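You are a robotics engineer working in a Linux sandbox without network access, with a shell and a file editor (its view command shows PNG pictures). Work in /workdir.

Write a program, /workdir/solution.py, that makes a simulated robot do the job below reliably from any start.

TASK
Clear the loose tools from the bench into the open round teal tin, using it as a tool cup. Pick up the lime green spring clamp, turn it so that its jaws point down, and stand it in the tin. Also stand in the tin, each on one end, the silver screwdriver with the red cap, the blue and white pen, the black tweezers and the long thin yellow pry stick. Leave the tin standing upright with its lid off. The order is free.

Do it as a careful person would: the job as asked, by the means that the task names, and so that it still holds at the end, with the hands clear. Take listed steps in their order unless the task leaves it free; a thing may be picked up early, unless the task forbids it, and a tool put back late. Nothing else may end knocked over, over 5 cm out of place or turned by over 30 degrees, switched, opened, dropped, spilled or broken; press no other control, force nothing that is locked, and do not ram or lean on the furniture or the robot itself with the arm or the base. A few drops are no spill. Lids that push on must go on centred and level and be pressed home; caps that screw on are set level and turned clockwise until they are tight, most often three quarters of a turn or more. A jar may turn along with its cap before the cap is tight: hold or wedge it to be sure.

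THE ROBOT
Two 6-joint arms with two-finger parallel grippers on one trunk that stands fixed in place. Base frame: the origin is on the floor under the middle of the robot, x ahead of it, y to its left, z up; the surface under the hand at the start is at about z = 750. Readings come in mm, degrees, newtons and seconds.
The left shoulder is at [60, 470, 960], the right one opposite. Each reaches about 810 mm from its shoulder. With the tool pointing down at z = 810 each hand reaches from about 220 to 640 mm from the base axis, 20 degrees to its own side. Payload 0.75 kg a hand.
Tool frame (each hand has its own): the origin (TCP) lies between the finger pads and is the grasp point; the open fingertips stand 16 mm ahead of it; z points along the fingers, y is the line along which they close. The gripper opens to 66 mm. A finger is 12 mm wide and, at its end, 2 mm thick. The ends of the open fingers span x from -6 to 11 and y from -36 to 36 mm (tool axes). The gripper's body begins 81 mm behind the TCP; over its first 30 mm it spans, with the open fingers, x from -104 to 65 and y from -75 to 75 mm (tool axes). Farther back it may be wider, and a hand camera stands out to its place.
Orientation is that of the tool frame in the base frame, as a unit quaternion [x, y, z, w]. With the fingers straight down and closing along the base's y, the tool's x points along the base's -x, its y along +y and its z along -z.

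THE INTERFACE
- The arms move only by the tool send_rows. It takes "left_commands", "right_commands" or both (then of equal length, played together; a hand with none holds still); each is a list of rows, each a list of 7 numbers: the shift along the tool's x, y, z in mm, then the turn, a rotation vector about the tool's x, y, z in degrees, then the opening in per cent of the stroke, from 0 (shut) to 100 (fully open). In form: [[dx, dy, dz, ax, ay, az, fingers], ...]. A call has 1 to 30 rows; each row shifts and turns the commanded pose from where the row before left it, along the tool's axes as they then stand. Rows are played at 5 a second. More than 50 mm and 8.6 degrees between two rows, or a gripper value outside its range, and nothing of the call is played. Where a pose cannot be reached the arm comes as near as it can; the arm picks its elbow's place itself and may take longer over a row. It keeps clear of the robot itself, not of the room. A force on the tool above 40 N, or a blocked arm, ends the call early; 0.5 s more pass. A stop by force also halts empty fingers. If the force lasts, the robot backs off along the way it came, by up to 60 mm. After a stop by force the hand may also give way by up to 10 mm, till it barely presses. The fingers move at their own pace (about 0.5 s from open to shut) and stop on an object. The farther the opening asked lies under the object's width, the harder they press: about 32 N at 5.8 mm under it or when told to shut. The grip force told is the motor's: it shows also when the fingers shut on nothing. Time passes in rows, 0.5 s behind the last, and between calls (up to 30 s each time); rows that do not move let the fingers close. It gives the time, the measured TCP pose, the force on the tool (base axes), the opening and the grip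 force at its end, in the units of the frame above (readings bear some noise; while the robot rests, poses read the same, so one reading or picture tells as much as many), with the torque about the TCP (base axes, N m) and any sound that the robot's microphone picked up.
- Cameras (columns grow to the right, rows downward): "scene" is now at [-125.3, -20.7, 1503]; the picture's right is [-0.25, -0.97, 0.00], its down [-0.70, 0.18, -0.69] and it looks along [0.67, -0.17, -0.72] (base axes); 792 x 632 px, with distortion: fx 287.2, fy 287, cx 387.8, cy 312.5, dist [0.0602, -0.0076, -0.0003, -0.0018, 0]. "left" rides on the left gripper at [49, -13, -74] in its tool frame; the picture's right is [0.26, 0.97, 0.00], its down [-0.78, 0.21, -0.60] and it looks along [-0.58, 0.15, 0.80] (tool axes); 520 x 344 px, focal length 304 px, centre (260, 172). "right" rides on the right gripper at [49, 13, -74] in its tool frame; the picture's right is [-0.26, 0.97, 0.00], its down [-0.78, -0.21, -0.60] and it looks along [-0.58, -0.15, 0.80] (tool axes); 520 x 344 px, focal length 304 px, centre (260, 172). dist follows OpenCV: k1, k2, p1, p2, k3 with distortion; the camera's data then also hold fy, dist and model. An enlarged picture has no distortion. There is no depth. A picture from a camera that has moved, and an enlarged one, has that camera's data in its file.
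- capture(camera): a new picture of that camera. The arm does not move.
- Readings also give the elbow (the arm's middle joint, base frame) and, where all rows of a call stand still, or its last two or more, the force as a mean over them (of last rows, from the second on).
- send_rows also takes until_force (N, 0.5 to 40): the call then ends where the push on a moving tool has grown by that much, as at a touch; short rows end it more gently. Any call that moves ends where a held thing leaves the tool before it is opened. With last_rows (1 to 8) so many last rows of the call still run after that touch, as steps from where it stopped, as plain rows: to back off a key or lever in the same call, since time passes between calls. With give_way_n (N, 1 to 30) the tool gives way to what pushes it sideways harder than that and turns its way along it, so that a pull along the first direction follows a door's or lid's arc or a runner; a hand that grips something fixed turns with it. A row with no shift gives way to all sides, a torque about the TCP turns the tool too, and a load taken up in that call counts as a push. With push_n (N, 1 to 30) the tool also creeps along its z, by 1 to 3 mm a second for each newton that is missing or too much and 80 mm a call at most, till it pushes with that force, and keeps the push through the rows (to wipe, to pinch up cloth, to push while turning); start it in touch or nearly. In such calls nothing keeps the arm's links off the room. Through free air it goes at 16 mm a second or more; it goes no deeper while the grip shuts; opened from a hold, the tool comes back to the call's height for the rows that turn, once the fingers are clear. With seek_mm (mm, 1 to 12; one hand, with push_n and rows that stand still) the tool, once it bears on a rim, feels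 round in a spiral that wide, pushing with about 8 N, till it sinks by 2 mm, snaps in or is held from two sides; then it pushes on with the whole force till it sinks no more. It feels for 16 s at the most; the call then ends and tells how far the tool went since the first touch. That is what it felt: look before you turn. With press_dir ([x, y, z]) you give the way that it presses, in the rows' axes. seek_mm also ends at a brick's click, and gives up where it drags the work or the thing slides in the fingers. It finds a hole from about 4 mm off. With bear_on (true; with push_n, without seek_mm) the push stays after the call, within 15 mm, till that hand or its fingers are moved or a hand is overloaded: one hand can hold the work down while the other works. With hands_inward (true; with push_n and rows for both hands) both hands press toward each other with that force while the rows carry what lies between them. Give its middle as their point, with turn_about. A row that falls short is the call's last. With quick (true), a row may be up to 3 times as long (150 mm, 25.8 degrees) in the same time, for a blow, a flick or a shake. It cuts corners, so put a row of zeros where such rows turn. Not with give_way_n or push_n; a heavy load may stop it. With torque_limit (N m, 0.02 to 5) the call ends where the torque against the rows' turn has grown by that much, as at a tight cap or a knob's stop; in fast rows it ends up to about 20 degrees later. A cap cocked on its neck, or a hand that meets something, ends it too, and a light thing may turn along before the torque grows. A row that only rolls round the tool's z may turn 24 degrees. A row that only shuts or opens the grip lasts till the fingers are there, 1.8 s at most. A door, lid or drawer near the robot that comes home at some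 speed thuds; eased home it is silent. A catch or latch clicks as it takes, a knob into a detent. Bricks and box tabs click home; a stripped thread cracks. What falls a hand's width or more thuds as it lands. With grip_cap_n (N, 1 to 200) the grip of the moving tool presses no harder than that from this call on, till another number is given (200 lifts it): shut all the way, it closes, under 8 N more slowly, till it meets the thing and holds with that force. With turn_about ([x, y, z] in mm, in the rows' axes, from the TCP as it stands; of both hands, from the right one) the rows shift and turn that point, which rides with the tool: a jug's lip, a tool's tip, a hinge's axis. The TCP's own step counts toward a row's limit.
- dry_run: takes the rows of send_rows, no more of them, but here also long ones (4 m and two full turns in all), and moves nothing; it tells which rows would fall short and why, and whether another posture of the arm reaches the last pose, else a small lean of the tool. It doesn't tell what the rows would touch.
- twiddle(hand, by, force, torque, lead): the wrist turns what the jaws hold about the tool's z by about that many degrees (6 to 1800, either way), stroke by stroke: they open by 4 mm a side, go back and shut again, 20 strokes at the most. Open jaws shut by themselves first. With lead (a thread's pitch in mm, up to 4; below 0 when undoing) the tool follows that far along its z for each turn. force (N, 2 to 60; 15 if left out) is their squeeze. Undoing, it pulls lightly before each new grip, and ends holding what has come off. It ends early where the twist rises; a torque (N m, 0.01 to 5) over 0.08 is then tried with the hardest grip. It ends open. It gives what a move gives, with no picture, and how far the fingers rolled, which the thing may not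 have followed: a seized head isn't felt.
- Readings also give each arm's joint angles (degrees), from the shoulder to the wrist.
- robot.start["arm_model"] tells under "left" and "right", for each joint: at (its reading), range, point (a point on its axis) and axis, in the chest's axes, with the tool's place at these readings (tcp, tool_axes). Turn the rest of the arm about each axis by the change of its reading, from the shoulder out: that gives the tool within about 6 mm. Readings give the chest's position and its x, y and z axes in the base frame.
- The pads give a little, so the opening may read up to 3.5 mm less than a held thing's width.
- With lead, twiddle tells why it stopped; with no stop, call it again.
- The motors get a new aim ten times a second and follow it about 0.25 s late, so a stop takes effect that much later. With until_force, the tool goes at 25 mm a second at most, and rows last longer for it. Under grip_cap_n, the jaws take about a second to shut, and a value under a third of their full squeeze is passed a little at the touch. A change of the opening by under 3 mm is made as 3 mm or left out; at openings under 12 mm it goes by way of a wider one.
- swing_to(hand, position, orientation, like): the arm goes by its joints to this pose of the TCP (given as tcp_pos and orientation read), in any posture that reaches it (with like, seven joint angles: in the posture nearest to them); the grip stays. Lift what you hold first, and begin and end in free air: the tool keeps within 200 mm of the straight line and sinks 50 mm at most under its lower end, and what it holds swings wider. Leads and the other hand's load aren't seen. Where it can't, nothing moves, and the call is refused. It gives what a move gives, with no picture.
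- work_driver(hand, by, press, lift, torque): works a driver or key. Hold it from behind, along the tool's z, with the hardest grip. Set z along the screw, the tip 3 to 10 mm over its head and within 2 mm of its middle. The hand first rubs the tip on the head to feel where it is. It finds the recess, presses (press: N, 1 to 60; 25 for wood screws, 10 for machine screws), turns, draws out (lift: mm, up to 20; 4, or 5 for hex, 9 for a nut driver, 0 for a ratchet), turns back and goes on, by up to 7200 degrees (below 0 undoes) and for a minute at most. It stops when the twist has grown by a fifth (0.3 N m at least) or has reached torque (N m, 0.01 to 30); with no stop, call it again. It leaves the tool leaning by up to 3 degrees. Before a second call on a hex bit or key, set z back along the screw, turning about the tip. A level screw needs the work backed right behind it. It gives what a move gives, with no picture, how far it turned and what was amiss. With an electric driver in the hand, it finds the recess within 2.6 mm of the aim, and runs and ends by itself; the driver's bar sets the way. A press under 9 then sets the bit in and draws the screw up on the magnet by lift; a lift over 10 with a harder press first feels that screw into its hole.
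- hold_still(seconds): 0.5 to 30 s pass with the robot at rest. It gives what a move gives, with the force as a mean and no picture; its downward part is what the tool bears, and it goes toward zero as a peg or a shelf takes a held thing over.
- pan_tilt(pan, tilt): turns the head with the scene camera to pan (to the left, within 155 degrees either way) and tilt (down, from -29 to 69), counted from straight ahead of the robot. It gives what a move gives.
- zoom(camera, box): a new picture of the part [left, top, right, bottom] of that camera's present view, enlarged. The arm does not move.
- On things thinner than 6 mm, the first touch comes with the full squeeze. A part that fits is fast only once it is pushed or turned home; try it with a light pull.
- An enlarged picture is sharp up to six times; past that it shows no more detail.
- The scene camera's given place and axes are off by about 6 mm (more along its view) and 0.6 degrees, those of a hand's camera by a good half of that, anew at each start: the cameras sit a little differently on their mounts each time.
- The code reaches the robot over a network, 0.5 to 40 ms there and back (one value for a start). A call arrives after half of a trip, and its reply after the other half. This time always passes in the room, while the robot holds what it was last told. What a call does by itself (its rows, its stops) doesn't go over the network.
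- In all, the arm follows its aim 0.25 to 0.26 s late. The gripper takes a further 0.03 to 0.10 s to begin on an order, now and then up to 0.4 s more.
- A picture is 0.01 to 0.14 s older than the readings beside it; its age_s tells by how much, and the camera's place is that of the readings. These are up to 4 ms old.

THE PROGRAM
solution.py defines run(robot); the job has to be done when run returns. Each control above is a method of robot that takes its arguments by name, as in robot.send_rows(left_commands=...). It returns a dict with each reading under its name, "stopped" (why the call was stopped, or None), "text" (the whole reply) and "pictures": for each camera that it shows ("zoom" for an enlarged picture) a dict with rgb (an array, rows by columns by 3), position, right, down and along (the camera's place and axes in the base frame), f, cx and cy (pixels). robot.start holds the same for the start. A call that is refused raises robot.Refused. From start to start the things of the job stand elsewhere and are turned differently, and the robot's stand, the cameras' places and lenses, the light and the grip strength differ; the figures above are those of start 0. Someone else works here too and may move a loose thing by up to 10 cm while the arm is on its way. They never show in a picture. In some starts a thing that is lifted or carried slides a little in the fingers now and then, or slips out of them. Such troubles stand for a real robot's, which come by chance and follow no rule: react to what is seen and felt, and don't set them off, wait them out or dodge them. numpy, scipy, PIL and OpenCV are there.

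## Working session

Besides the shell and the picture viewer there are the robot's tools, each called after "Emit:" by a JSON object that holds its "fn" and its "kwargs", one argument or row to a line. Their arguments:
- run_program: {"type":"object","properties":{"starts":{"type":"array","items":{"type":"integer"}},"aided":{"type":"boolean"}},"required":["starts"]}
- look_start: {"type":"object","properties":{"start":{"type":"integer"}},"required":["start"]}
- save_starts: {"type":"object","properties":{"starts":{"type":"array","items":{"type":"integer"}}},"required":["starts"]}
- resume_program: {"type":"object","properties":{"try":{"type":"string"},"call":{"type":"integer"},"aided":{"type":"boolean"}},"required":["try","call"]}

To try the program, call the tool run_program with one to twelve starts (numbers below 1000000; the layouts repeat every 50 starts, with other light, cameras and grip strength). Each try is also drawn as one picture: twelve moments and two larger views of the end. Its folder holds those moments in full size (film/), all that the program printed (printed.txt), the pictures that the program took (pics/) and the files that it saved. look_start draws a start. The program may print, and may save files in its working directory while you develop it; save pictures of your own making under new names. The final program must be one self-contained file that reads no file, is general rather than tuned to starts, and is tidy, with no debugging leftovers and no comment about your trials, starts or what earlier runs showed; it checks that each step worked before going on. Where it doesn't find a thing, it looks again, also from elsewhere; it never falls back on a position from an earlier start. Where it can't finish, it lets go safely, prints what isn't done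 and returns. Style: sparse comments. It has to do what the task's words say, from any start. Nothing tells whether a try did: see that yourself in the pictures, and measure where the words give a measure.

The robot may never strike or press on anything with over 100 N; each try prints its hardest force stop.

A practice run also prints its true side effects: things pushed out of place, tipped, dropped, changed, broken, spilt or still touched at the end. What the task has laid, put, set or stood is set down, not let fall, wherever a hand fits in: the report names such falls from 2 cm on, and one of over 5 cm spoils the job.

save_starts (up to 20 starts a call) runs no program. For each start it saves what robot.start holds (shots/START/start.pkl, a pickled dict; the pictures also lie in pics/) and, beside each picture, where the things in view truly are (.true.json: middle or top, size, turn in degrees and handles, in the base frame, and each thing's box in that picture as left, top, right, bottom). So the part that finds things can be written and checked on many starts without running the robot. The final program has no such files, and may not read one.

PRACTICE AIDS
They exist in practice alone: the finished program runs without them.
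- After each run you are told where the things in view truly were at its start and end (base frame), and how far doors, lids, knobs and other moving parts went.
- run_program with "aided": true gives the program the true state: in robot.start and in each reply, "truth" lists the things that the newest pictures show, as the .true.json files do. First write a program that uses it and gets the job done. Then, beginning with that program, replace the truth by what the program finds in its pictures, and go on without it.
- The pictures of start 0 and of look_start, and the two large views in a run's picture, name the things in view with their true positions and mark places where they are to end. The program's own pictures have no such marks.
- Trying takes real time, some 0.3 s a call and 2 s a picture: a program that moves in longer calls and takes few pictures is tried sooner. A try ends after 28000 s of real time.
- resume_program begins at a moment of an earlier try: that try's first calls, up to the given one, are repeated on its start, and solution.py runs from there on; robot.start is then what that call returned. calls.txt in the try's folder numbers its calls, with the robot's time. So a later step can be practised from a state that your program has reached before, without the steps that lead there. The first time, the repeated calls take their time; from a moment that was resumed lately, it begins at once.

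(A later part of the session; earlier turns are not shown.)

View /workdir/v/a.png

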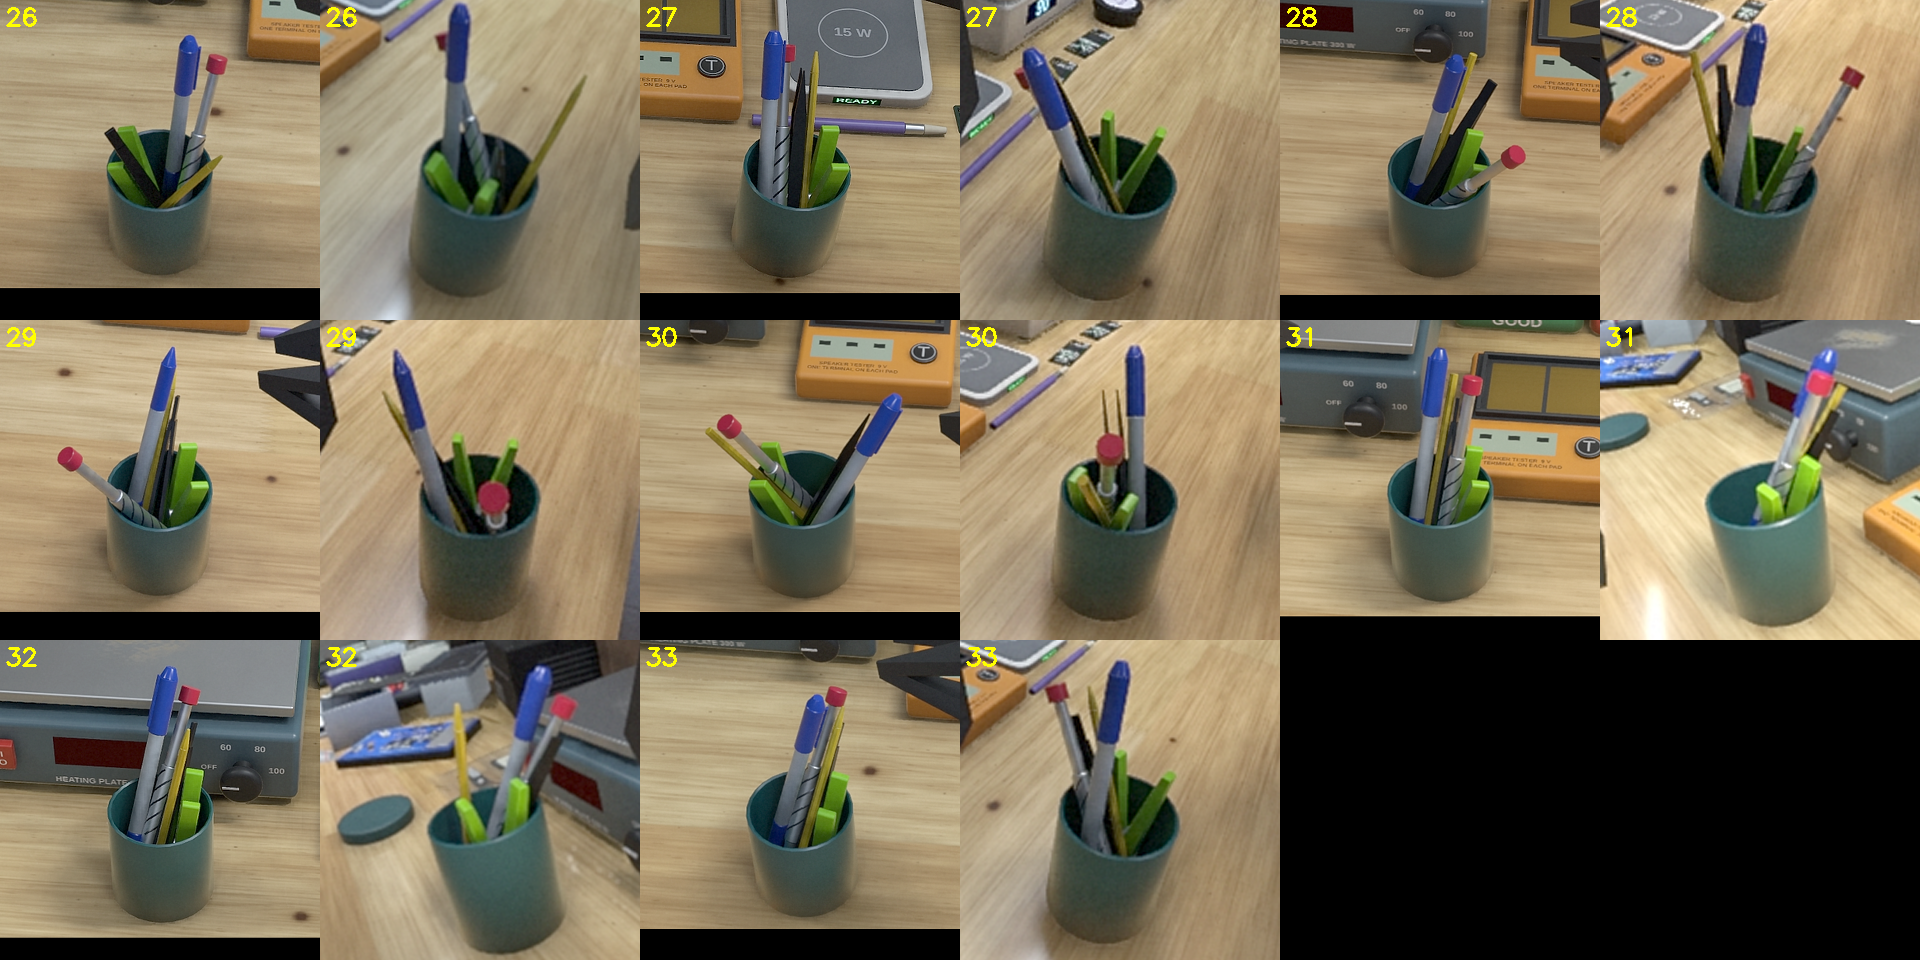

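```bash
cd /workdir && cat src/kin.py src/plan.py
```

```text
import itertools

import cv2
import numpy as np
from scipy import ndimage
from scipy.spatial.transform import Rotation

# Lengths are in mm and angles in degrees, in the base frame unless noted.
BENCH = 750.0
UP = np.array([0.0, 0.0, 1.0])
TIN_RADIUS, TIN_BORE, TIN_FLOOR, TIN_RIM = 30.0, 28.0, BENCH + 3, BENCH + 62
LID_RADIUS, LID_TOP = 32.5, BENCH + 11

SIDE = {"left": -1.0, "right": 1.0}
SHOULDER = {"left": np.array([60.0, 470.0, 960.0]), "right": np.array([60.0, -470.0, 960.0])}
UPPER_ARM, FOREARM, HAND, CRANK = 305.94, 300.0, 200.0, 11.31
JOINT_LOW = np.array([-60.0, -60.0, 24.0, -165.0, 14.0, -170.0])
JOINT_HIGH = np.array([110.0, 66.0, 160.0, 165.0, 120.0, 170.0])
FINGERTIP = np.array([2.5, 0.0, 16.0])
PARK = np.array([-4.0, -28.0, 128.0, 0.0, 70.0, 0.0])
RANDOM = np.random.default_rng(0)


# ---------------------------------------------------------------- geometry

def unit(v):
    v = np.asarray(v, float)
    return v / np.linalg.norm(v, axis=-1, keepdims=True)


def heading(deg):
    a = np.radians(deg)
    return np.stack([np.cos(a), np.sin(a), np.zeros_like(a)], -1)


def bearing(v):
    return np.degrees(np.arctan2(v[..., 1], v[..., 0]))


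def wrap(deg):
    return (deg + 180) % 360 - 180


def turn(axis, deg):
    """Rotation matrices about a coordinate axis; deg may be an array."""
    a = np.radians(np.asarray(deg, float))
    i = "xyz".index(axis)
    j, k = (i + 1) % 3, (i + 2) % 3
    R = np.zeros(a.shape + (3, 3))
    R[..., i, i] = 1
    R[..., j, j] = R[..., k, k] = np.cos(a)
    R[..., k, j] = np.sin(a)
    R[..., j, k] = -np.sin(a)
    return R


def spin(rotvec_deg):
    return Rotation.from_rotvec(np.radians(rotvec_deg)).as_matrix()


def spin_of(R):
    return np.degrees(Rotation.from_matrix(R).as_rotvec())


def aligning(a, b):
    """The shortest rotation that takes direction a to direction b."""
    a, b = unit(a), unit(b)
    axis = np.cross(a, b)
    sine = np.linalg.norm(axis)
    return spin(axis / max(sine, 1e-9) * np.degrees(np.arctan2(sine, a @ b)))


def arm_frames(hand, q):
    """Elbow, wrist, TCP and tool orientation at the joint angles q."""
    q, s = np.asarray(q, float), SIDE[hand]
    yaw = turn("z", s * q[..., 0])
    fore = yaw @ turn("y", q[..., 1] + q[..., 2])
    R = fore @ turn("z", s * q[..., 3]) @ turn("y", q[..., 4]) @ turn("z", s * q[..., 5])
    elbow = SHOULDER[hand] + UPPER_ARM * (yaw @ turn("y", q[..., 1] + CRANK))[..., 2]
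    wrist = elbow + FOREARM * fore[..., 2]
    return elbow, wrist, wrist + HAND * R[..., 2], R


def fk(hand, q):
    return arm_frames(hand, q)[2:]


def ik(hand, p, R):
    """Elbow-up joint angles; a pose out of reach gives an almost stretched arm, which in_range rejects."""
    s = SIDE[hand]
    w = p - HAND * R[..., 2] - SHOULDER[hand]
    far = np.linalg.norm(w, axis=-1)
    d = np.clip(far, 50, UPPER_ARM + FOREARM - 2.2)
    az = bearing(w)
    lift = np.degrees(np.arccos(w[..., 2] / far) - np.arccos((UPPER_ARM**2 + d * d - FOREARM**2) / (2 * UPPER_ARM * d)))
    bend = np.degrees(np.arccos((d * d - UPPER_ARM**2 - FOREARM**2) / (2 * UPPER_ARM * FOREARM)))
    M = np.swapaxes(turn("z", az) @ turn("y", lift + bend), -1, -2) @ R
    roll = np.degrees(np.arctan2(M[..., 1, 2], M[..., 0, 2]))
    pitch = np.degrees(np.arccos(np.clip(M[..., 2, 2], -1, 1)))
    twist = np.degrees(np.arctan2(M[..., 2, 1], -M[..., 2, 0]))
    return np.stack([s * az, lift - CRANK, bend + CRANK, s * roll, pitch, s * twist], -1)


def overreach(q, margin=0.0):
    return np.maximum(0, np.maximum(JOINT_LOW - q, q - JOINT_HIGH) + margin).sum(-1)


def in_range(q, margin=0.0):
    return overreach(q, margin) == 0


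def hand_boxes(opening):
    """Boxes round the fingers and round the gripper's body: rows of x from, x to, half width, z from, z to."""
    h = opening / 2
    fingers = [(-5, 9, h + 4, 10, 16), (-9, 11, h + 8, 2, 10), (-14, 13, h + 14, -12, 2),
               (-18, 16, h + 21, -25, -12), (-22, 20, h + 27, -40, -25), (-30, 31, h + 32, -81, -40)]
    body = [(-28, 28, 75, -111, -81), (30, 68, 10, -110, -88), (-108, -30, 22, -138, -96), (-32, 32, 36, -235, -111)]
    return np.array(fingers, float), np.array(body, float)


def box_points(boxes):
    return np.array([(x, y, z) for x0, x1, half, z0, z1 in boxes for x in (x0, x1) for z in (z0, z1)
                     for y in np.linspace(-half, half, 2 + int(half / 22))])


def box_gap(boxes, points):
    """Distance of points, given in the tool frame, from the nearest box."""
    x, y, z = (points[..., i, None] for i in range(3))
    x0, x1, half, z0, z1 = boxes.T
    outside = np.stack([np.maximum(x0 - x, x - x1), np.abs(y) - half, np.maximum(z0 - z, z - z1)])
    return (np.linalg.norm(np.maximum(outside, 0), axis=0) + np.minimum(outside.max(0), 0)).min(-1)


# ---------------------------------------------------------------- planning

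# The head of a tool is its jaws or its point. "grips" gives, for head down (1) and tail down (-1), how far
# above the lower end it is held. They go in by length and are held high, so that the hand stays above the rest.
# The screwdriver is held by its cap, which could otherwise hook over an opened finger.
TOOLS = {
    "clamp": dict(length=77, half_width=17, height=10, opening=52, grips={1: 70}, tilts=(17, 33)),
    "tweezers": dict(length=112, half_width=5, height=8, opening=30, grips={1: 92, -1: 86}, tilts=(12, 33)),
    "stick": dict(length=124, half_width=3, height=5, opening=26, grips={1: 107, -1: 104}, tilts=(12, 33)),
    "screwdriver": dict(length=128, half_width=5, height=9, opening=32, grips={1: 121}, tilts=(12, 33)),
    "pen": dict(length=136, half_width=5, height=10, opening=32, grips={1: 116, -1: 114}, tilts=(12, 33)),
}
CLAMP_ARM = ((0, 31, 77), (2.5, 4.5, 15))
HANDLE_SPREAD, HANDLE_SPLAY = 13.0, 13.0
AZIMUTHS = (45, 52, 60, 68, 76, 84)
CHART_CORNER, CHART_CELL, CHART_SIZE = np.array([190.0, -600.0, BENCH]), 6.0, (112, 216, 36)
EQUIPMENT_HEIGHT = 126
OUT_OF_REACH = 100.0


class Lying:
    """A tool flat on the bench: its middle and the direction from its tail to its head."""

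    def __init__(self, name, middle, axis):
        self.name, self.spec = name, TOOLS[name]
        self.middle = np.array([middle[0], middle[1], BENCH + self.spec["height"] / 2])
        self.axis = unit([axis[0], axis[1], 0.0])

    def gap(self, points):
        """Distance of points from the tool's outline, seen from above."""
        d = (points - self.middle)[..., :2]
        along = np.clip(d @ self.axis[:2], -self.spec["length"] / 2, self.spec["length"] / 2)
        return np.linalg.norm(d - along[..., None] * self.axis[:2], axis=-1) - self.spec["half_width"]

    def points(self):
        return self.middle + np.linspace(-0.5, 0.5, 9)[:, None] * self.spec["length"] * self.axis


class Upright:
    """A tool on its end: its foot, the direction up along it and, for the clamp, the direction across it."""

    def __init__(self, name, end, foot, rise, across=None):
        self.name, self.spec, self.end = name, TOOLS[name], end
        self.foot, self.rise, self.across = foot, unit(rise), across
        self.thickness = min(self.spec["half_width"], 5)

    def points(self):
        along = np.arange(2, self.spec["length"] + 1, 4.0)[:, None]
        line = self.foot + along * self.rise
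        if self.name != "clamp":
            return line
        spread = np.interp(along, *CLAMP_ARM) * self.across
        return np.concatenate([line - spread, line, line + spread])


def pillar_gap(points, centre, radius, top):
    side = np.linalg.norm(points[..., :2] - centre[:2], axis=-1) - radius
    above = points[..., 2] - top
    return np.where((side > 0) & (above > 0), np.hypot(side, above), np.maximum(side, above))


def chart_value(chart, points):
    cells = np.clip(np.rint((points - CHART_CORNER) / CHART_CELL).astype(int), 0, np.array(CHART_SIZE) - 1)
    return chart[tuple(np.moveaxis(cells, -1, 0)[:chart.ndim])]


class Bench:
    """What is known of the work area. Room is a chart of the distance from the edge of the free top,
    and headroom one of the distance from the equipment."""

    def __init__(self):
        self.tin = self.lid = self.room = self.headroom = None
        self.lying, self.standing = {}, {}

    def contents(self, above=-np.inf):
        """Points along the tools in the tin, and the tools' half thickness there."""
        rows = [np.append(p, t.thickness) for t in self.standing.values() for p in t.points() if p[2] > above]
        rows = np.array(rows).reshape(-1, 4)
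        return rows[:, :3], rows[:, 3]

    def top(self):
        return self.contents()[0][:, 2].max(initial=TIN_RIM)

    def gap(self, points, crowded=False):
        """Distance of points from the robot's stand, the equipment and the tin.
        Crowded adds the room that the tools will take up when the tin is full."""
        x, z = points[..., 0], points[..., 2]
        gap = np.minimum(np.maximum(x - 200, z - 850), chart_value(self.headroom, points))
        gap = np.minimum(gap, pillar_gap(points, self.tin, TIN_RADIUS + 2, TIN_RIM))
        if crowded:
            fan = np.interp(z, (TIN_RIM, TIN_RIM + 45), (TIN_RADIUS, 56))
            gap = np.minimum(gap, pillar_gap(points, self.tin, fan, TIN_FLOOR + 125))
        return gap

    def flat_gap(self, points, but):
        """Distance, seen from above, from the lid and from the lying tools but one."""
        gaps = [t.gap(points) for name, t in self.lying.items() if name != but]
        if self.lid is not None:
            gaps.append(np.linalg.norm(points[..., :2] - self.lid[:2], axis=-1) - LID_RADIUS)
        return np.min(gaps, axis=0) if gaps else np.full(points.shape[:-1], np.inf)


def placed(points, p, R):
    return p[..., None, :] + points @ np.swapaxes(R, -1, -2)


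def contents_gap(bench, p, R, opening):
    points, radius = bench.contents(above=TIN_RIM)
    if not len(points):
        return np.full(p.shape[:-1], np.inf)
    return (box_gap(np.concatenate(hand_boxes(opening)), (points[::2] - p[..., None, :]) @ R) - radius[::2]).min(-1)


def hand_gap(bench, p, R, opening, crowded=False):
    fingers, body = (placed(box_points(boxes), p, R) for boxes in hand_boxes(opening))
    gap = np.minimum(bench.gap(fingers, crowded).min(-1), bench.gap(body, crowded).min(-1))
    gap = np.minimum(gap, contents_gap(bench, p, R, opening) - 6)
    return np.minimum(gap, body[..., 2].min(-1) - BENCH - 4)


class Grasp:
    """Tilt leans the fingers toward the end that will be the foot, roll leans them sideways, and skew is an angle
    to the tool that the closing fingers take up by turning it. Aside moves them over to one of the clamp's handles.
    Foot and toward are the held tool's foot and its direction toward the foot, in the tool frame."""

    def __init__(self, hand, name, end, reach, aside, tilt, roll=0, skew=0, opening=0, cost=0):
        self.hand, self.name, self.end, self.reach, self.aside = hand, name, end, reach, aside
        self.tilt, self.roll, self.skew, self.opening, self.cost = tilt, roll, skew, opening, cost
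        self.toward, up = turn("y", -tilt) @ [1, 0, 0], turn("y", -tilt) @ [0, 0, -1]
        lift = TOOLS[name]["height"] / 2 - tip_height(tilt, 0, 0)
        self.foot = FINGERTIP + lift * up + reach * self.toward

    def pose(self, tool):
        return grasp_pose(tool, self.end, self.reach, self.aside, self.tilt, self.roll, self.skew, self.opening)

    def laying_pose(self, tool):
        return grasp_pose(tool, self.end, self.reach, self.aside, self.tilt, 0, 0, 0)

    def load(self):
        return self.foot - np.linspace(0, 1, 7)[:, None] * TOOLS[self.name]["length"] * self.toward

    def hanging(self, p, R):
        return Upright(self.name, self.end, p + R @ self.foot, -R @ self.toward, R[:, 1])

    def upright(self, azimuth, lean):
        """Orientation that points the held tool down, its top leaning by the level vector lean."""
        level = aligning(self.toward, [1, 0, 0])
        return spin(np.cross(UP, lean)) @ turn("z", SIDE[self.hand] * azimuth) @ turn("y", 90) @ level


def tip_height(tilt, roll, opening):
    """Height of the middle between the fingertips when the lowest corner touches the bench."""
    return 6 * np.abs(np.sin(np.radians(tilt))) + (opening / 2 + 2) * np.abs(np.sin(np.radians(roll)))


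def grasp_pose(tool, end, reach, aside, tilt, roll, skew, opening):
    toward = np.expand_dims(end, -1) * tool.axis
    spot = tool.middle + np.expand_dims(tool.spec["length"] / 2 - reach, -1) * toward
    spot += np.expand_dims(aside, -1) * np.cross(UP, tool.axis)
    spot[..., 2] = BENCH + tip_height(tilt, roll, opening)
    R = turn("z", bearing(toward) + skew - HANDLE_SPLAY * np.sign(aside)) @ turn("x", 180 + np.asarray(roll)) @ turn("y", tilt)
    return spot - R @ FINGERTIP, R


def strain(q):
    """Cost of a posture near the ends of the arm's reach."""
    return np.maximum(0, 45 - q[..., 2]) * 0.15 + np.maximum(0, 32 - q[..., 4]) * 0.25


def grasp_choices(name, final):
    """Rows of end, reach, aside, tilt, roll, skew, opening and cost. Final grasps suit the tin, the others only move the tool."""
    spec = TOOLS[name]
    length, opening = spec["length"], spec["opening"]
    if final:
        holds = [(end, reach, 0, opening, 0.4 * (end < 0)) for end, reach in spec["grips"].items()]
        tilts, usual, rolls = np.linspace(*spec["tilts"], 4), spec["tilts"][0] + 6, range(-12, 13, 6)
        skews = (-12, 0, 12) if name in ("clamp", "screwdriver") else range(-24, 25, 12)
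    else:
        spots = [(part * length, 0, opening, 12 * abs(part - 0.5)**2) for part in (0.2, 0.35, 0.5, 0.65, 0.8)]
        if name == "clamp":
            spots = [(34, 0, 40, 0), (69, HANDLE_SPREAD, 19, 2.5), (69, -HANDLE_SPREAD, 19, 2.5)]
        holds = [(end, s if end > 0 else length - s, *rest) for end in (1, -1) for s, *rest in spots]
        tilts, usual, rolls, skews = (-44, -36, -24, -12, 0, 12, 24, 33, 38), 0, range(-24, 25, 4), range(-42, 43, 14)
    return np.array([(end, reach, aside, tilt, roll, skew, min(width + 0.5 * abs(skew), 64), cost + 0.03 * abs(tilt - usual))
                     for end, reach, aside, width, cost in holds for tilt in tilts for roll in rolls for skew in skews
                     if not aside or abs(skew) < 15], float)


def best_grasps(bench, tool, hand, final, count, crowded=False, misses=0, spare=8):
    """The best grasp of each hold and tilt, in order of cost. After misses, awkward ones cost more and the choice varies."""
    choices = grasp_choices(tool.name, final)
    end, reach, aside, tilt, roll, skew, openings, cost = choices.T
    p, R = grasp_pose(tool, end, reach, aside, tilt, roll, skew, openings)
    q, above = ik(hand, p, R), ik(hand, p + 50 * UP, R)
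    # Rolled, the upper finger may pass over the tool. Tilted backward, the camera sees it at a grazing angle.
    perch = openings * np.sin(np.radians(roll)) / tool.spec["height"]
    awkward = 5 * perch**2 + 0.003 * roll**2 + (0.006 if tool.name == "clamp" else 0.003) * skew**2 + 0.005 * np.minimum(0, tilt + 6)**2
    kinds = np.unique(choices[:, :4], axis=0, return_inverse=True)[1].ravel()
    cost = cost + (1 + misses) * awkward + 5 * misses * RANDOM.random(len(kinds))[kinds] + strain(q)
    ok = np.flatnonzero(in_range(q, 3) & in_range(above, 2) & (awkward < 14))
    found, limit = {}, np.inf
    for i in ok[np.argsort(cost[ok])]:
        rival = min(limit, found[kinds[i]].cost) if kinds[i] in found else limit
        if cost[i] >= rival:
            continue
        gap = hand_gap(bench, p[i] + np.outer([0, 25, 50], UP), R[i], openings[i], crowded).min()
        tips = placed(box_points(hand_boxes(openings[i])[0]), p[i], R[i])
        room = bench.flat_gap(tips[tips[:, 2] < BENCH + 14], tool.name).min()
        total = cost[i] + 0.2 * max(0, 24 - gap) + 0.3 * max(0, 12 - room)
        if gap > spare and room > spare - 5 and total < rival:
            found[kinds[i]] = Grasp(hand, tool.name, *choices[i, :7], total)
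            limit = sorted([g.cost for g in found.values()] + [np.inf] * count)[count - 1]
    return sorted(found.values(), key=lambda g: g.cost)[:count]


def path_strain(q, margin=0.0):
    """Cost of the worst of the postures along the first axis."""
    beyond = overreach(q, margin)
    return (strain(q) + beyond + OUT_OF_REACH * (beyond > 0)).max(0)


def azimuth_costs(bench, grasp):
    """For each side from which the hand may come at the tin, how hard that is for the arm."""
    spots = bench.tin + np.array([[-15, 0, 3], [12, 0, 3], [0, 0, 70], [-10, 0, 150], [25, 0, 150]])
    R = np.array([grasp.upright(azimuth, np.array([12.0, 0, 0])) for azimuth in AZIMUTHS])
    return path_strain(ik(grasp.hand, spots[:, None] - R @ grasp.foot, R), 4) + 0.04 * np.abs(np.array(AZIMUTHS) - 64)


def free_lines(bench, name, blocked):
    """The clearest straight lines into the tin: their feet, leans, directions and costs."""
    floor = np.append(bench.tin[:2], TIN_FLOOR)
    radius = min(TOOLS[name]["half_width"], 4.5)
    leans = np.array([size * heading(way) for size in (5, 10, 15, 20) for way in range(-90, 91, 15)])
    steps = np.arange(-20, 21, 2.5)
    feet = np.array([(x, y, 0) for x in steps for y in steps if np.hypot(x, y) < TIN_BORE - radius - 3])
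    foot, lean = np.repeat(feet, len(leans), 0), np.tile(leans, (len(feet), 1))
    rise = spin(np.cross(UP, lean)) @ UP
    mouth = (foot + rise * (TIN_RIM - TIN_FLOOR) / rise[:, 2:])[:, :2]
    wall = TIN_BORE - radius - np.maximum(np.linalg.norm(foot, axis=1) - 2, np.linalg.norm(mouth, axis=1))
    cost = 1.2 * np.maximum(0, 7 - wall) + 5 * np.maximum(0, 4 - wall) + 0.06 * np.linalg.norm(foot - [-4, 0, 0], axis=1)
    cost += 0.012 * np.abs(bearing(lean)) + 0.1 * np.maximum(0, 10 - np.linalg.norm(lean, axis=1))
    for tool in bench.standing.values():
        points = tool.points()
        apart = np.linalg.norm(np.cross(points - (floor + foot)[:, None], rise[:, None]), axis=-1) - tool.thickness - radius
        apart = (apart + np.maximum(0, TIN_FLOOR + 10 - points[:, 2])).min(1)
        cost += (1.5 if tool.name == "clamp" else 0.6) * np.maximum(0, 7 - apart)
    for spot in blocked:
        cost += 0.8 * np.maximum(0, 10 - np.linalg.norm(np.cross(spot - floor - foot, rise), axis=-1))
    best = np.argsort(cost)[:300]
    return floor + foot[best], lean[best], rise[best], cost[best]


def clamp_lines(bench, away, blocked):
    """Lines straight down for the clamp, which is to lean flat on the far wall."""
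    foot = np.append(bench.tin[:2], TIN_FLOOR) + np.array([3, -1, -5, 7])[:, None] * away
    cost = np.arange(4.0) + sum(np.maximum(0, 8 - np.linalg.norm((spot - foot)[:, :2], axis=1)) for spot in blocked)
    return foot, np.tile(12 * away, (4, 1)), np.tile(UP, (4, 1)), cost


def way_in(bench, grasp, blocked):
    """A way into the tin for the held tool: its foot's place on the floor, the hand's orientation and the way up."""
    lines = None if grasp.name == "clamp" else free_lines(bench, grasp.name, blocked)
    lifts = np.linspace(0, bench.top() + 30 - TIN_FLOOR, 4)
    options = []
    for azimuth in AZIMUTHS:
        foot, lean, rise, cost = lines or clamp_lines(bench, heading(SIDE[grasp.hand] * azimuth), blocked)
        R = grasp.upright(azimuth, lean)
        p = foot - R @ grasp.foot
        gap = np.min([contents_gap(bench, p + lift * rise, R, 12) for lift in (3, 15, 30)], 0)
        gap = np.minimum(gap, chart_value(bench.headroom, placed(box_points(hand_boxes(40)[1]), p, R)).min(-1) - 8)
        total = cost + 0.4 * np.maximum(0, 8 - gap) + 0.04 * abs(azimuth - 64)
        total += path_strain(ik(grasp.hand, p + lifts[:, None, None] * rise, R))
        i = total.argmin()
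        options.append((total[i], foot[i], R[i], rise[i]))
    return min(options, key=lambda option: option[0])[1:]


def best_final(bench, tool, **options):
    grasps = [grasp for hand in SIDE for grasp in best_grasps(bench, tool, hand, True, 3, **options)]
    for grasp in grasps:
        grasp.cost += azimuth_costs(bench, grasp).min()
    return min((g for g in grasps if g.cost < OUT_OF_REACH), key=lambda g: g.cost, default=None)


def hemmed_in(bench, tool):
    """Whether the tool would be hard to get at with the tin full."""
    if np.linalg.norm(tool.middle - bench.tin) > 220:
        return False
    grasps = [g for hand in SIDE for g in best_grasps(bench, tool, hand, False, 1, crowded=True)]
    return min((g.cost for g in grasps), default=np.inf) > 7


def best_relay(bench, tool, crowded=False, **options):
    """The cost, a grasp, and a free place to lay the tool from which it can be taken to the tin."""
    spec = tool.spec
    grid = np.stack(np.meshgrid(np.arange(280, 640, 20.0), np.arange(-320, 420, 25.0), np.arange(0, 360, 15.0)), -1).reshape(-1, 3)
    middles, axes = np.c_[grid[:, :2], np.full(len(grid), tool.middle[2])], heading(grid[:, 2])
    points = middles[:, None] + np.linspace(-0.5, 0.5, 7)[:, None] * spec["length"] * axes[:, None]
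    room = np.minimum(bench.flat_gap(points, tool.name), pillar_gap(points, bench.tin, TIN_RADIUS + 15, TIN_RIM))
    room = np.minimum(room, chart_value(bench.room, points)).min(-1) - spec["half_width"]
    free = room > 14
    spots = Lying(tool.name, tool.middle, tool.axis)
    spots.middle, spots.axis = middles[free], axes[free]
    layout = 0.08 * np.maximum(0, 40 - room[free]) + 0.003 * np.linalg.norm(spots.middle - tool.middle, axis=1)

    def cost_of(grasp, crowded):
        p, R = grasp.laying_pose(spots)
        q = ik(grasp.hand, p, R)
        cost = np.where(in_range(q, 7) & in_range(ik(grasp.hand, p + 50 * UP, R), 5), strain(q - [0, 0, 8, 0, 0, 0]), np.inf)
        ok = np.isfinite(cost)
        gap = np.minimum(*(hand_gap(bench, p[ok] + lift * UP, R[ok], spec["opening"], crowded) for lift in (0, 45)))
        cost[ok] += np.where(gap > 16, 0.15 * np.maximum(0, 36 - gap), np.inf)
        return cost

    onward = np.full(len(layout), np.inf)
    for hand in SIDE:
        for end, reach in spec["grips"].items():
            grasp = Grasp(hand, tool.name, end, reach, 0, spec["tilts"][0] + 4)
            at_tin = azimuth_costs(bench, grasp).min()
            if at_tin < OUT_OF_REACH:
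                onward = np.minimum(onward, at_tin + 0.4 * (end < 0) + cost_of(grasp, crowded))
    # A place that both hands can reach will also do, at the price of a second move.
    onward = np.minimum(onward, onward.min(initial=np.inf) + 3 + 0.02 * np.linalg.norm(spots.middle[:, :2] - [380, 0], axis=1))
    best = (np.inf, None, None)
    for grasp in [grasp for hand in SIDE for grasp in best_grasps(bench, tool, hand, False, 8, **options)]:
        total = grasp.cost + layout + onward + cost_of(grasp, False)
        if len(total) and total.min() < best[0]:
            i = total.argmin()
            best = (total[i], grasp, Lying(tool.name, spots.middle[i], spots.axis[i]))
    return best


def arm_balls(hand, q):
    """Centres and radii of balls that cover the forearm and the hand."""
    elbow, wrist, p, R = arm_frames(hand, q)
    forearm = elbow[..., None, :] + np.linspace(0, 1, 7)[:, None] * (wrist - elbow)[..., None, :]
    parts = np.array([[0, 0, 0, 38], [0, 0, -45, 55], [0, 0, -96, 78], [-75, 0, -115, 42], [0, 0, -150, 50]], float)
    return np.concatenate([forearm, placed(parts[:, :3], p, R)], -2), np.concatenate([np.full(7, 45.0), parts[:, 3]])


def path_gap(bench, hand, path, opening, load, other):
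    """How clear each posture is; other gives the balls of the other arm."""
    p, R = fk(hand, path)
    centres, radii = arm_balls(hand, path)
    tips = placed(box_points(hand_boxes(opening)[0][:1]), p, R)
    gap = np.minimum(hand_gap(bench, p, R, opening), bench.gap(centres[:, 2:7]).min(-1) - 35)
    gap = np.minimum(gap, tips[..., 2].min(-1) - BENCH - 8)
    gap = np.minimum(gap, (np.linalg.norm(centres[:, :, None] - other[0], axis=-1) - radii[:, None] - other[1]).min((1, 2)))
    if load is not None:
        held = placed(load, p, R)
        gap = np.minimum(gap, np.minimum(bench.gap(held), held[..., 2] - BENCH - 12).min(-1))
        points, _ = bench.contents(above=TIN_RIM)
        if len(points):
            gap = np.minimum(gap, np.linalg.norm(held[:, :, None] - points, axis=-1).min((1, 2)) - 12)
    return gap


def joint_path(hand, stops):
    """Joint angles through the given stops, in steps that fit a row."""
    path = []
    for a, b in zip(stops, stops[1:]):
        p, R = fk(hand, a + np.linspace(0, 1, 41)[:, None] * (b - a))
        turns = np.linalg.norm(spin_of(np.swapaxes(R[:-1], 1, 2) @ R[1:]), axis=1)
        size = np.maximum(np.linalg.norm(np.diff(p, axis=0), axis=1) / 30, turns / 6.5).max()
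        n = int(np.ceil(max(40 * size, np.abs(b - a).max() / 7, 1)))
        path += list(a + np.linspace(0, 1, n + 1)[1:, None] * (b - a))


def raised(hand, q, rise):
    """The posture q with the hand higher, and drawn in as far as that needs."""
    p, R = fk(hand, q)
    inward = unit((SHOULDER[hand] - p) * [1, 1, 0])
    for back in (0, 20, 50, 90):
        higher = ik(hand, p + rise * UP + back * inward, R)
        if in_range(higher) and np.abs(higher - q).max() < 80:
            return higher
    return q - [0, rise / 9, 0, 0, 0, 0]


def route(bench, hand, start, goal, opening, load, other):
    """The lowest way from start to goal that keeps clear; failing that, the clearest."""
    ends = path_gap(bench, hand, np.array([start, goal]), opening, load, other)
    enough = min(30, ends.min() - 2)
    best = (-np.inf, None)
    rises = (0, 40, 80, 130, 190)
    for first, last in sorted(((a, b) for a in rises for b in rises), key=lambda r: max(r) + 0.3 * min(r)):
        stops = [start] + [raised(hand, q, rise) for q, rise in ((start, first), (goal, last)) if rise] + [goal]
        path = joint_path(hand, stops)
        gap = path_gap(bench, hand, path, opening, load, other)
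        # Away from its ends a way must be well clear, however tight the ends are.
        p = fk(hand, path)[0]
        away = np.minimum(np.linalg.norm(p - p[0], axis=1), np.linalg.norm(p - p[-1], axis=1))
        spare = (gap - np.minimum(30, enough + 0.2 * away)).min()
        if spare >= 0:
            return path
        if spare > best[0]:
            best = (spare, path)
    return best[1]


def watch_posture(bench, hand, target):
    """A posture in which the free hand's camera sees the target from the side, between its open fingers."""
    offset = np.array([49.0, 13 * SIDE[hand], -74.0])
    sight = unit(FINGERTIP + [-6, 0, 0] - offset)
    best = (np.inf, None)
    for azimuth in (35, 45, 55, 65, 75, 85):
        for dip in (22, 30, 38):
            for distance in (260, 290, 330, 380):
                look = turn("z", SIDE[hand] * azimuth) @ turn("y", dip) @ [1, 0, 0]
                R = turn("z", SIDE[hand] * azimuth) @ turn("y", 90 + dip + 30)
                R = aligning(R @ sight, look) @ R
                p = target - distance * look - R @ offset
                q = ik(hand, p, R)
                cost = strain(q) + 0.05 * abs(azimuth - 80) + 0.02 * distance + 0.08 * abs(dip - 38)
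                if cost < best[0] and in_range(q, 3) and hand_gap(bench, p, R, 66, True) > 25:
                    best = (cost, q)
    return best[1]
```

```bash
cd /workdir && cat src/arm.py src/cam.py src/dbg.py
```

```text
# ---------------------------------------------------------------- arms

class Arm:
    """Moves one arm, leading each joint by as much as friction makes it lag."""

    def __init__(self, robot, hand):
        self.robot, self.hand = robot, hand
        self.read(robot.start)
        self.command = (self.p, self.R)
        self.sense = np.zeros(6)
        self.opening = 66.0

    def read(self, reply):
        self.p = np.array(reply[self.hand + "_tcp_pos"], float)
        self.R = Rotation.from_quat(reply[self.hand + "_orientation"]).as_matrix()
        self.q = ik(self.hand, self.p, self.R)
        self.force = np.array(reply[self.hand + "_force"], float)
        self.width = reply[self.hand + "_grip_width"]

    def lead(self, q, sense):
        reach = np.linalg.norm((arm_frames(self.hand, q)[1] - SHOULDER[self.hand])[:2])
        return sense * np.array([0.15, 0.72 if sense[1] > 0 else 0.1 + 0.0034 * reach, 0.35, 0.2, 0.3, 0.2])

    def send(self, poses, opening=None):
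        """Plays commanded poses; returns whether they all ran."""
        if opening is not None:
            self.opening = opening
        rows, ends = [], []
        p0, R0 = self.command
        for p, R in poses:
            twist = spin_of(R0.T @ R)
            n = int(max(np.linalg.norm(p - p0) / 48, np.linalg.norm(twist) / 8.4)) + 1
            for i in range(n):
                shift = (R0 @ spin(twist * i / n)).T @ (p - p0) / n
                rows.append([*map(float, shift), *map(float, twist / n), float(np.clip(self.opening / 0.66, 0, 100))])
                ends.append((p0 + (p - p0) * (i + 1) / n, R0 @ spin(twist * (i + 1) / n)))
            p0, R0 = p, R
        for i in range(0, len(rows), 30):
            reply = self.robot.send_rows(**{self.hand + "_commands": rows[i:i + 30]})
            self.read(reply)
            self.command = ends[min(i + 30, len(rows)) - 1]
            if reply["stopped"] or "short by" in reply["text"]:
                self.command, self.sense = (self.p, self.R), np.zeros(6)
                return False
        return True

    def follow(self, path, opening=None, fresh=False):
        trim = np.clip(ik(self.hand, *self.command) - self.q - self.lead(self.q, self.sense), -0.6, 0.6) * (not fresh)
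        poses, turning_point, before = [], self.q, self.sense
        for q in path:
            moved = np.abs(q - turning_point) > 0.07
            self.sense = np.where(moved, np.sign(q - turning_point), self.sense)
            turning_point = np.where(moved, q, turning_point)
            kept = trim * (self.sense == before) * np.exp(-np.abs(q - self.q) / 12)
            poses.append(fk(self.hand, q + self.lead(q, self.sense) + kept))
        return self.send(poses, opening)

    def line(self, p, R=None, step=20.0, opening=None, fresh=False):
        R = self.R if R is None else R
        twist = spin_of(R @ self.R.T)
        n = int(max(np.linalg.norm(p - self.p) / step, np.linalg.norm(twist) / (0.25 * step))) + 1
        parts = np.linspace(0, 1, n + 1)[1:, None]
        path = ik(self.hand, self.p + parts * (p - self.p), spin(parts * twist) @ self.R)
        return self.follow(path, opening, fresh)

    def resync(self):
        """Makes up for any drift between the robot's commanded pose and the one kept here."""
        p, R = fk(self.hand, self.q + self.lead(self.q, self.sense))
        if np.linalg.norm(self.command[0] - p) > 7 or np.linalg.norm(spin_of(self.command[1] @ R.T)) > 1.5:
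            self.command = (p, R)

    def grip(self, opening, rows, rise=0.0):
        """Sets the fingers. A small rise of the command takes weight off the hand without lifting it."""
        if not self.send([(self.command[0] + rise * UP, self.command[1])] * rows, opening):
            self.send([self.command] * rows)

    def feel(self, end, rise=UP, point=np.zeros(3), step=2.0):
        """Leads a point of the tool frame down the line that rises from end, until something holds the hand back."""
        self.line(self.p - step * rise)
        lags, forces, steered = [], [], np.zeros(3)
        for _ in range(8 + int((self.p + self.R @ point - end) @ rise / step)):
            offset = self.p + self.R @ point - end
            if offset[2] < 0:
                return
            lags.append(self.p[2] - self.command[0][2])
            forces.append(self.force[2])
            steer = np.clip(steered - 0.45 * (offset - rise * offset[2] / rise[2]), -7, 7) - steered
            steered += steer
            if not self.send([(self.command[0] - step * rise + steer, self.command[1])]):
                return
            behind = self.p[2] - self.command[0][2] - np.median(lags[-6:])
            harder = self.force[2] - np.median(forces[-6:])
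            if len(lags) > 1 and (behind > 1 and harder > 3 or behind > 7):
                return


# ---------------------------------------------------------------- cameras

def ramp(x, low, high):
    return np.clip((x - low) / (high - low), 0, 1)


def colour_maps(logs):
    """How much each pixel is of each colour. Black and dull are log scales, of use only in differences."""
    r, g, b = logs.transpose(2, 0, 1)
    red, blue = r - g, b - g
    wood = ramp(red, -0.03, 0.04) * ramp(red, 0.5, 0.4) * ramp(red - blue, 0.2, 0.32) * ramp(red - blue, 1.25, 1.05)
    lit = (wood > 0.9) & (g > 4.0)
    light = logs.max(-1) - (np.median(r[lit]) if lit.any() else 5.1)
    return {
        "lime": ramp(red, -0.02, -0.14) * ramp(blue - red, -0.1, -0.3),
        "yellow": ramp(blue + red, -0.4, -0.7) * ramp(red, -0.08, 0.0) * ramp(red, 0.42, 0.3),
        "blue": ramp(blue, 0.2, 0.45) * ramp(red, 0.1, 0.0),
        "red": ramp(red, 0.5, 0.8) * ramp(blue, -0.35, -0.15),
        "grey": ramp(np.abs(red - blue + 0.05), 0.4, 0.2) * ramp(np.abs(red), 0.25, 0.15) * ramp(light, -1.7, -1.2),
        "teal": ramp(red, -0.1, -0.25) * ramp(blue, -0.3, -0.15) * ramp(blue, 0.35, 0.2),
        "wood": wood * ramp(light, -1.3, -0.9),
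        "black": -light / 0.7 - 0.8 * ramp(blue, 0.2, 0.4),
        "dull": -r,
    }


class View:
    """A picture and its camera, whose given place is moved by shift."""

    def __init__(self, picture, shift=0.0):
        self.position = np.array(picture["position"], float) + shift
        axes = np.array([picture[k] for k in ("right", "down", "along")], float).T
        self.axes = Rotation.from_matrix(axes).as_matrix()
        self.f = np.array([picture["f"], picture.get("fy", picture["f"])], float)
        self.centre = np.array([picture["cx"], picture["cy"]], float)
        self.dist = picture.get("dist")
        self.size = np.array(picture["rgb"].shape[1::-1])
        self.logs = np.log(cv2.GaussianBlur(picture["rgb"].astype(np.float32), (0, 0), 0.8) + 10)
        self.as_read, self.change = (self.position, self.axes), None
        maps = colour_maps(self.logs)
        self.layer = {name: i for i, name in enumerate(maps)}
        self.maps = np.concatenate(list(maps.values())).astype(np.float32)
        self.clear = np.ones(picture["rgb"].shape[:2], np.float32)

    def since(self, earlier, target):
        """Takes over the correction of an earlier view from the same place, and notes what has changed near the target."""
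        self.position = self.position + earlier.position - earlier.as_read[0]
        self.axes = earlier.axes @ earlier.as_read[1].T @ self.axes
        creep = np.c_[np.eye(2), self.project(target) - earlier.project(target)]
        self.change = self.logs - cv2.warpAffine(earlier.logs, creep, self.logs.shape[1::-1], borderMode=cv2.BORDER_REPLICATE)
        return self

    def project(self, points):
        d = (np.asarray(points, np.float32) - self.position.astype(np.float32)) @ self.axes.astype(np.float32)
        xy = d[..., :2] / np.maximum(d[..., 2:], 1)
        if self.dist is not None:
            r2 = (xy**2).sum(-1, keepdims=True)
            xy = xy * (1 + self.dist[0] * r2 + self.dist[1] * r2**2)
        return self.centre.astype(np.float32) + self.f.astype(np.float32) * xy

    def on_level(self, pixels, z):
        xy = (np.asarray(pixels, float) - self.centre) / self.f
        d = np.concatenate([xy, np.ones_like(xy[..., :1])], -1) @ self.axes.T
        return self.position + d * (z - self.position[2]) / np.minimum(d[..., 2:], -1e-3)

    def pixels_of(self, colour):
        i, height = self.layer[colour], self.size[1]
        return self.maps[i * height:(i + 1) * height]

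    def colour_at(self, uv, colours):
        """Colours names one map, or one for each place along the last axis of the pixels."""
        rows = np.array([self.layer[c] for c in np.atleast_1d(colours)], np.float32) * int(self.size[1])
        return lookup(self.maps, uv[..., 0] - 0.5, np.clip(uv[..., 1] - 0.5, 0, int(self.size[1]) - 1) + rows)

    def seen_at(self, uv):
        return lookup(self.clear, uv[..., 0] - 0.5, uv[..., 1] - 0.5, cv2.BORDER_CONSTANT)

    def hide(self, points, margin=0):
        """Leaves out the part of the picture that a body with these corners covers."""
        hull = cv2.convexHull(np.clip(self.project(points), -9999, 9999).astype(np.int32))
        cv2.fillConvexPoly(self.clear, hull, 0)
        cv2.polylines(self.clear, [hull], True, 0, 2 * int(margin) + 1)

    def hide_fingers(self, arm):
        h = arm.width / 2
        for side in (-1, 1):
            corners = [(x, side * y, z) for xs, ys, z in (((-4, 8), (h, h + 2), 16), ((-22, 22), (h + 6, h + 30), -45))
                       for x in xs for y in ys]
            self.hide(arm.p + np.array(corners) @ arm.R.T, self.f[0] / 50)


def lookup(image, u, v, border=cv2.BORDER_REPLICATE):
    rows = (np.resize(a.astype(np.float32, copy=False), (a.size // 256 + 1, 256)) for a in (u, v))
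    found = cv2.remap(image, *rows, cv2.INTER_LINEAR, borderMode=border)
    return found.reshape(-1, *image.shape[2:])[:u.size].reshape(u.shape + image.shape[2:])


def box_corners(centre, half):
    return centre + np.array([(x, y, z) for x in (-1, 1) for y in (-1, 1) for z in (-1, 1)]) * half


def pillar(centre, radius, top):
    ring = centre * [1, 1, 0] + radius * heading(np.arange(0, 360, 20.0))
    return np.concatenate([ring + BENCH * UP, ring + top * UP])


import pickle, time, os, traceback
LOG = open('log.txt', 'w'); META = []; TRUTH = []; STATE = dict(n=0, t=0)
NAMES = dict(screwdriver='red capped screwdriver', pen='blue pen', tweezers='black tweezers', stick='yellow pry stick', clamp='lime spring clamp')
def fmt(x):
    if isinstance(x, (float, np.floating)): return '%.2f' % x
    if isinstance(x, np.ndarray): return '[' + ' '.join('%.1f' % v for v in x.ravel()) + ']'
    return str(x)
def log(*a): LOG.write('%3d ' % STATE['n'] + ' '.join(fmt(x) for x in a) + '\n'); LOG.flush()
class Spy:
    def __init__(self, robot): self.r = robot; self.start = robot.start; self.Refused = robot.Refused
    def __getattr__(self, name):
        def call(**k):
            reply = getattr(self.r, name)(**k); STATE['n'] += 1; STATE['t'] = reply.get('time_s', STATE['t'])
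            if name not in ('zoom', 'capture'):
                import re
                shape = re.sub(r'[-0-9.]+', '#', reply['text'])
                for line in shape.splitlines():
                    if line not in STATE.setdefault('lines', set()) and name == 'send_rows' and STATE['n'] > 2 or 'short' in line or 'reach' in line:
                        log('TEXT', reply['text'].splitlines()[shape.splitlines().index(line)][:300])
                    STATE['lines'].add(line)
            if reply.get('stopped'): log('STOP', reply['stopped'])
            if name in ('zoom', 'capture'):
                TRUTH[:] = reply.get('truth', [])
                META.append(dict(n=STATE['n'], truth=list(TRUTH), keys=[x for x in reply if x not in ('pictures', 'truth', 'text')]))
            return reply
        return call
def spy(owner, name, before=None, after=None):
    f = owner[name] if isinstance(owner, dict) else getattr(owner, name)
    def g(*a, **k):
        if before: before(*a, **k)
        r = f(*a, **k)
        if after: after(r, *a, **k)
        return r
    if isinstance(owner, dict): owner[name] = g
    else: setattr(owner, name, g)
def keep(tag, **k):
    if META: META[-1].setdefault('fits', []).append(dict(tag=tag, **k))
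def cams(views): return [(v.position, v.axes) for v in views]
def lean(t): return 'lean %.0f@%.0f' % (np.degrees(np.arccos(t.rise[2])), bearing(t.rise))
G = globals()
def a_near(r, views, tool, off, askew, on_wood=False):
    if not on_wood:
        log('  near', r[1], (r[0].middle - tool.middle)[:2], float(wrap(bearing(r[0].axis) - bearing(tool.axis)))); keep('near', tool=vars(r[0]), prior=vars(tool))
spy(G, 'lying_near', after=a_near)
def a_any(r, view, name, allowed): STATE.setdefault('any', []).append('%s %.2f' % (name[:3], r[1]))
spy(G, 'lying_anywhere', after=a_any)
def a_tin(r, views, seeds): STATE.setdefault('any', []).append('tin %.2f' % r[1]); STATE['tin'] = r[1]
spy(G, 'tin_near', after=a_tin)
spy(G, 'find_lid', after=lambda r, v: STATE.setdefault('any', []).append('lid %.2f' % r[1]))
def a_survey(r, job):
    b = job.bench
    log('SURVEY t=%.0f' % STATE['t'], ', '.join(STATE.pop('any', [])), 'tin', b.tin, *[n[:3] + fmt(np.array([*t.middle[:2], bearing(t.axis)])) for n, t in b.lying.items()])
    keep('survey', tin=b.tin, lid=b.lid, lying={n: vars(t) for n, t in b.lying.items()})
    if not os.path.exists('bench.pkl') and b.room is not None:
        pickle.dump(dict(tin=b.tin, lid=b.lid, lying={n: (t.middle, t.axis) for n, t in b.lying.items()}, room=b.room.astype(np.float16), headroom=b.headroom.astype(np.float16)), open('bench.pkl', 'wb'))
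spy(Job, 'survey', before=lambda j: STATE.pop('any', 0), after=a_survey)
spy(Job, 'pick', before=lambda j, g, t: log('PICK', t.name, g.hand, np.array([g.end, g.reach, g.tilt, g.roll, g.skew, g.cost]), "aside %d" % g.aside, "fix", j.scene_shift[:2]), after=lambda r, j, g, t: log('  lifted', j.arms[g.hand].width, 'grip z', j.taken[1][2] - g.pose(t)[0][2]))
spy(Job, 'relay', before=lambda j, g, t, s: log('RELAY to', s.middle[:2], float(bearing(s.axis))))
spy(Job, 'lay', before=lambda j, g, p, R: log('  lay', p))
def a_feel(r, arm, end, rise=UP, point=np.zeros(3), step=2.0):
    o = arm.p + arm.R @ point - end; log('  felt', bool(o[2] > 0), arm.p - STATE['p0'], 'astray', (o - rise * o[2] / rise[2])[:2], 'force', arm.force)
spy(Arm, 'feel', before=lambda arm, *a, **k: STATE.update(p0=arm.p), after=a_feel)
def a_align(r, view, tin): log('  align', r, 'tin', STATE['tin'], tin[:2], spin_of(view.axes @ STATE['cam'][1].T), view.position - STATE['cam'][0]); keep('align', cam=cams([view]), tin=tin)
spy(G, 'align_on_tin', before=lambda v, t: STATE.update(cam=(v.position, v.axes)), after=a_align)
def a_standing(r, views, tool, tin, off):
    log('    in', tool.name, r[1], r[0].foot - tin - [0, 0, 3], lean(r[0])); keep('standing', tool=vars(r[0]), prior=vars(tool), cam=cams(views), tin=tin)
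spy(G, 'standing_near', after=a_standing)
def a_held(r, views, tool, reach, tin, off, askew):
    log('  held', r[1], r[0].foot - tool.foot, '%.1f deg' % np.degrees(np.arccos(np.clip(r[0].rise @ tool.rise, -1, 1))), 'tin', STATE['tin']); keep('held', tool=vars(r[0]), prior=vars(tool), cam=cams(views), tin=tin, reach=reach)
spy(G, 'held_near', after=a_held)
def a_way(r, bench, grasp, blocked):
    STATE['floor'] = r[0]; log('  way', (r[0] - bench.tin)[:2], 'lean %.0f@%.0f' % (np.degrees(np.arccos(r[2][2])), bearing(r[2])), 'az %.0f' % bearing(r[1][:, 2]))
spy(G, 'way_in', after=a_way)
def a_lower(r, job, grasp, earlier, spot, blocked):
    arm = job.arms[grasp.hand]
    log('  DOWN' if r else '  NOT IN', (arm.p + arm.R @ grasp.foot if r else blocked[-1] if blocked else np.zeros(3)) - job.bench.tin - [0, 0, 3])
def b_sync(arm): STATE['c0'] = arm.command
def a_sync(r, arm):
    if arm.command is not STATE['c0']: log('RESYNC', arm.hand, STATE['c0'][0] - arm.command[0], spin_of(STATE['c0'][1] @ arm.command[1].T))
spy(Arm, 'resync', before=b_sync, after=a_sync)
spy(Job, 'lower_in', after=a_lower)
def a_route(r, bench, hand, start, goal, opening, load, other):
    gap = path_gap(bench, hand, r, opening, load, other)
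    if gap.min() < 8: log('  tight route', hand, gap[0], gap.min(), gap[-1])
spy(G, 'route', after=a_route)
TRACE = open('trace.txt', 'w')
def a_read(r, arm, reply):
    if hasattr(arm, 'command'):
        import inspect
        who = [f.function for f in inspect.stack(0)[2:7] if f.function not in ('g', 'send', 'follow')]
        TRACE.write('%3d %s %-14s p %s cmd-p %s F %s w %.1f/%.0f g %.0f q %s\n' % (STATE['n'], arm.hand[0], '<'.join(who[:2]), fmt(arm.p), fmt(STATE['cmd'] - arm.p), fmt(arm.force), arm.width, arm.opening, reply[arm.hand + '_finger_force'], np.round(arm.q).astype(int))); TRACE.flush()
spy(Arm, 'read', after=a_read)
spy(Arm, 'send', before=lambda arm, poses, *a, **k: STATE.update(cmd=poses[-1][0]))
_init = Setback.__init__
def _setback(self, *a): log('SETBACK', *a); _init(self, *a)
Setback.__init__ = _setback
_run = run
def run(robot):
    try: _run(Spy(robot))
    except Exception: log(traceback.format_exc()); print(traceback.format_exc()[-600:])
    finally:
        log('END t=%.0f' % STATE['t']); pickle.dump(META, open('meta.pkl', 'wb'))
```

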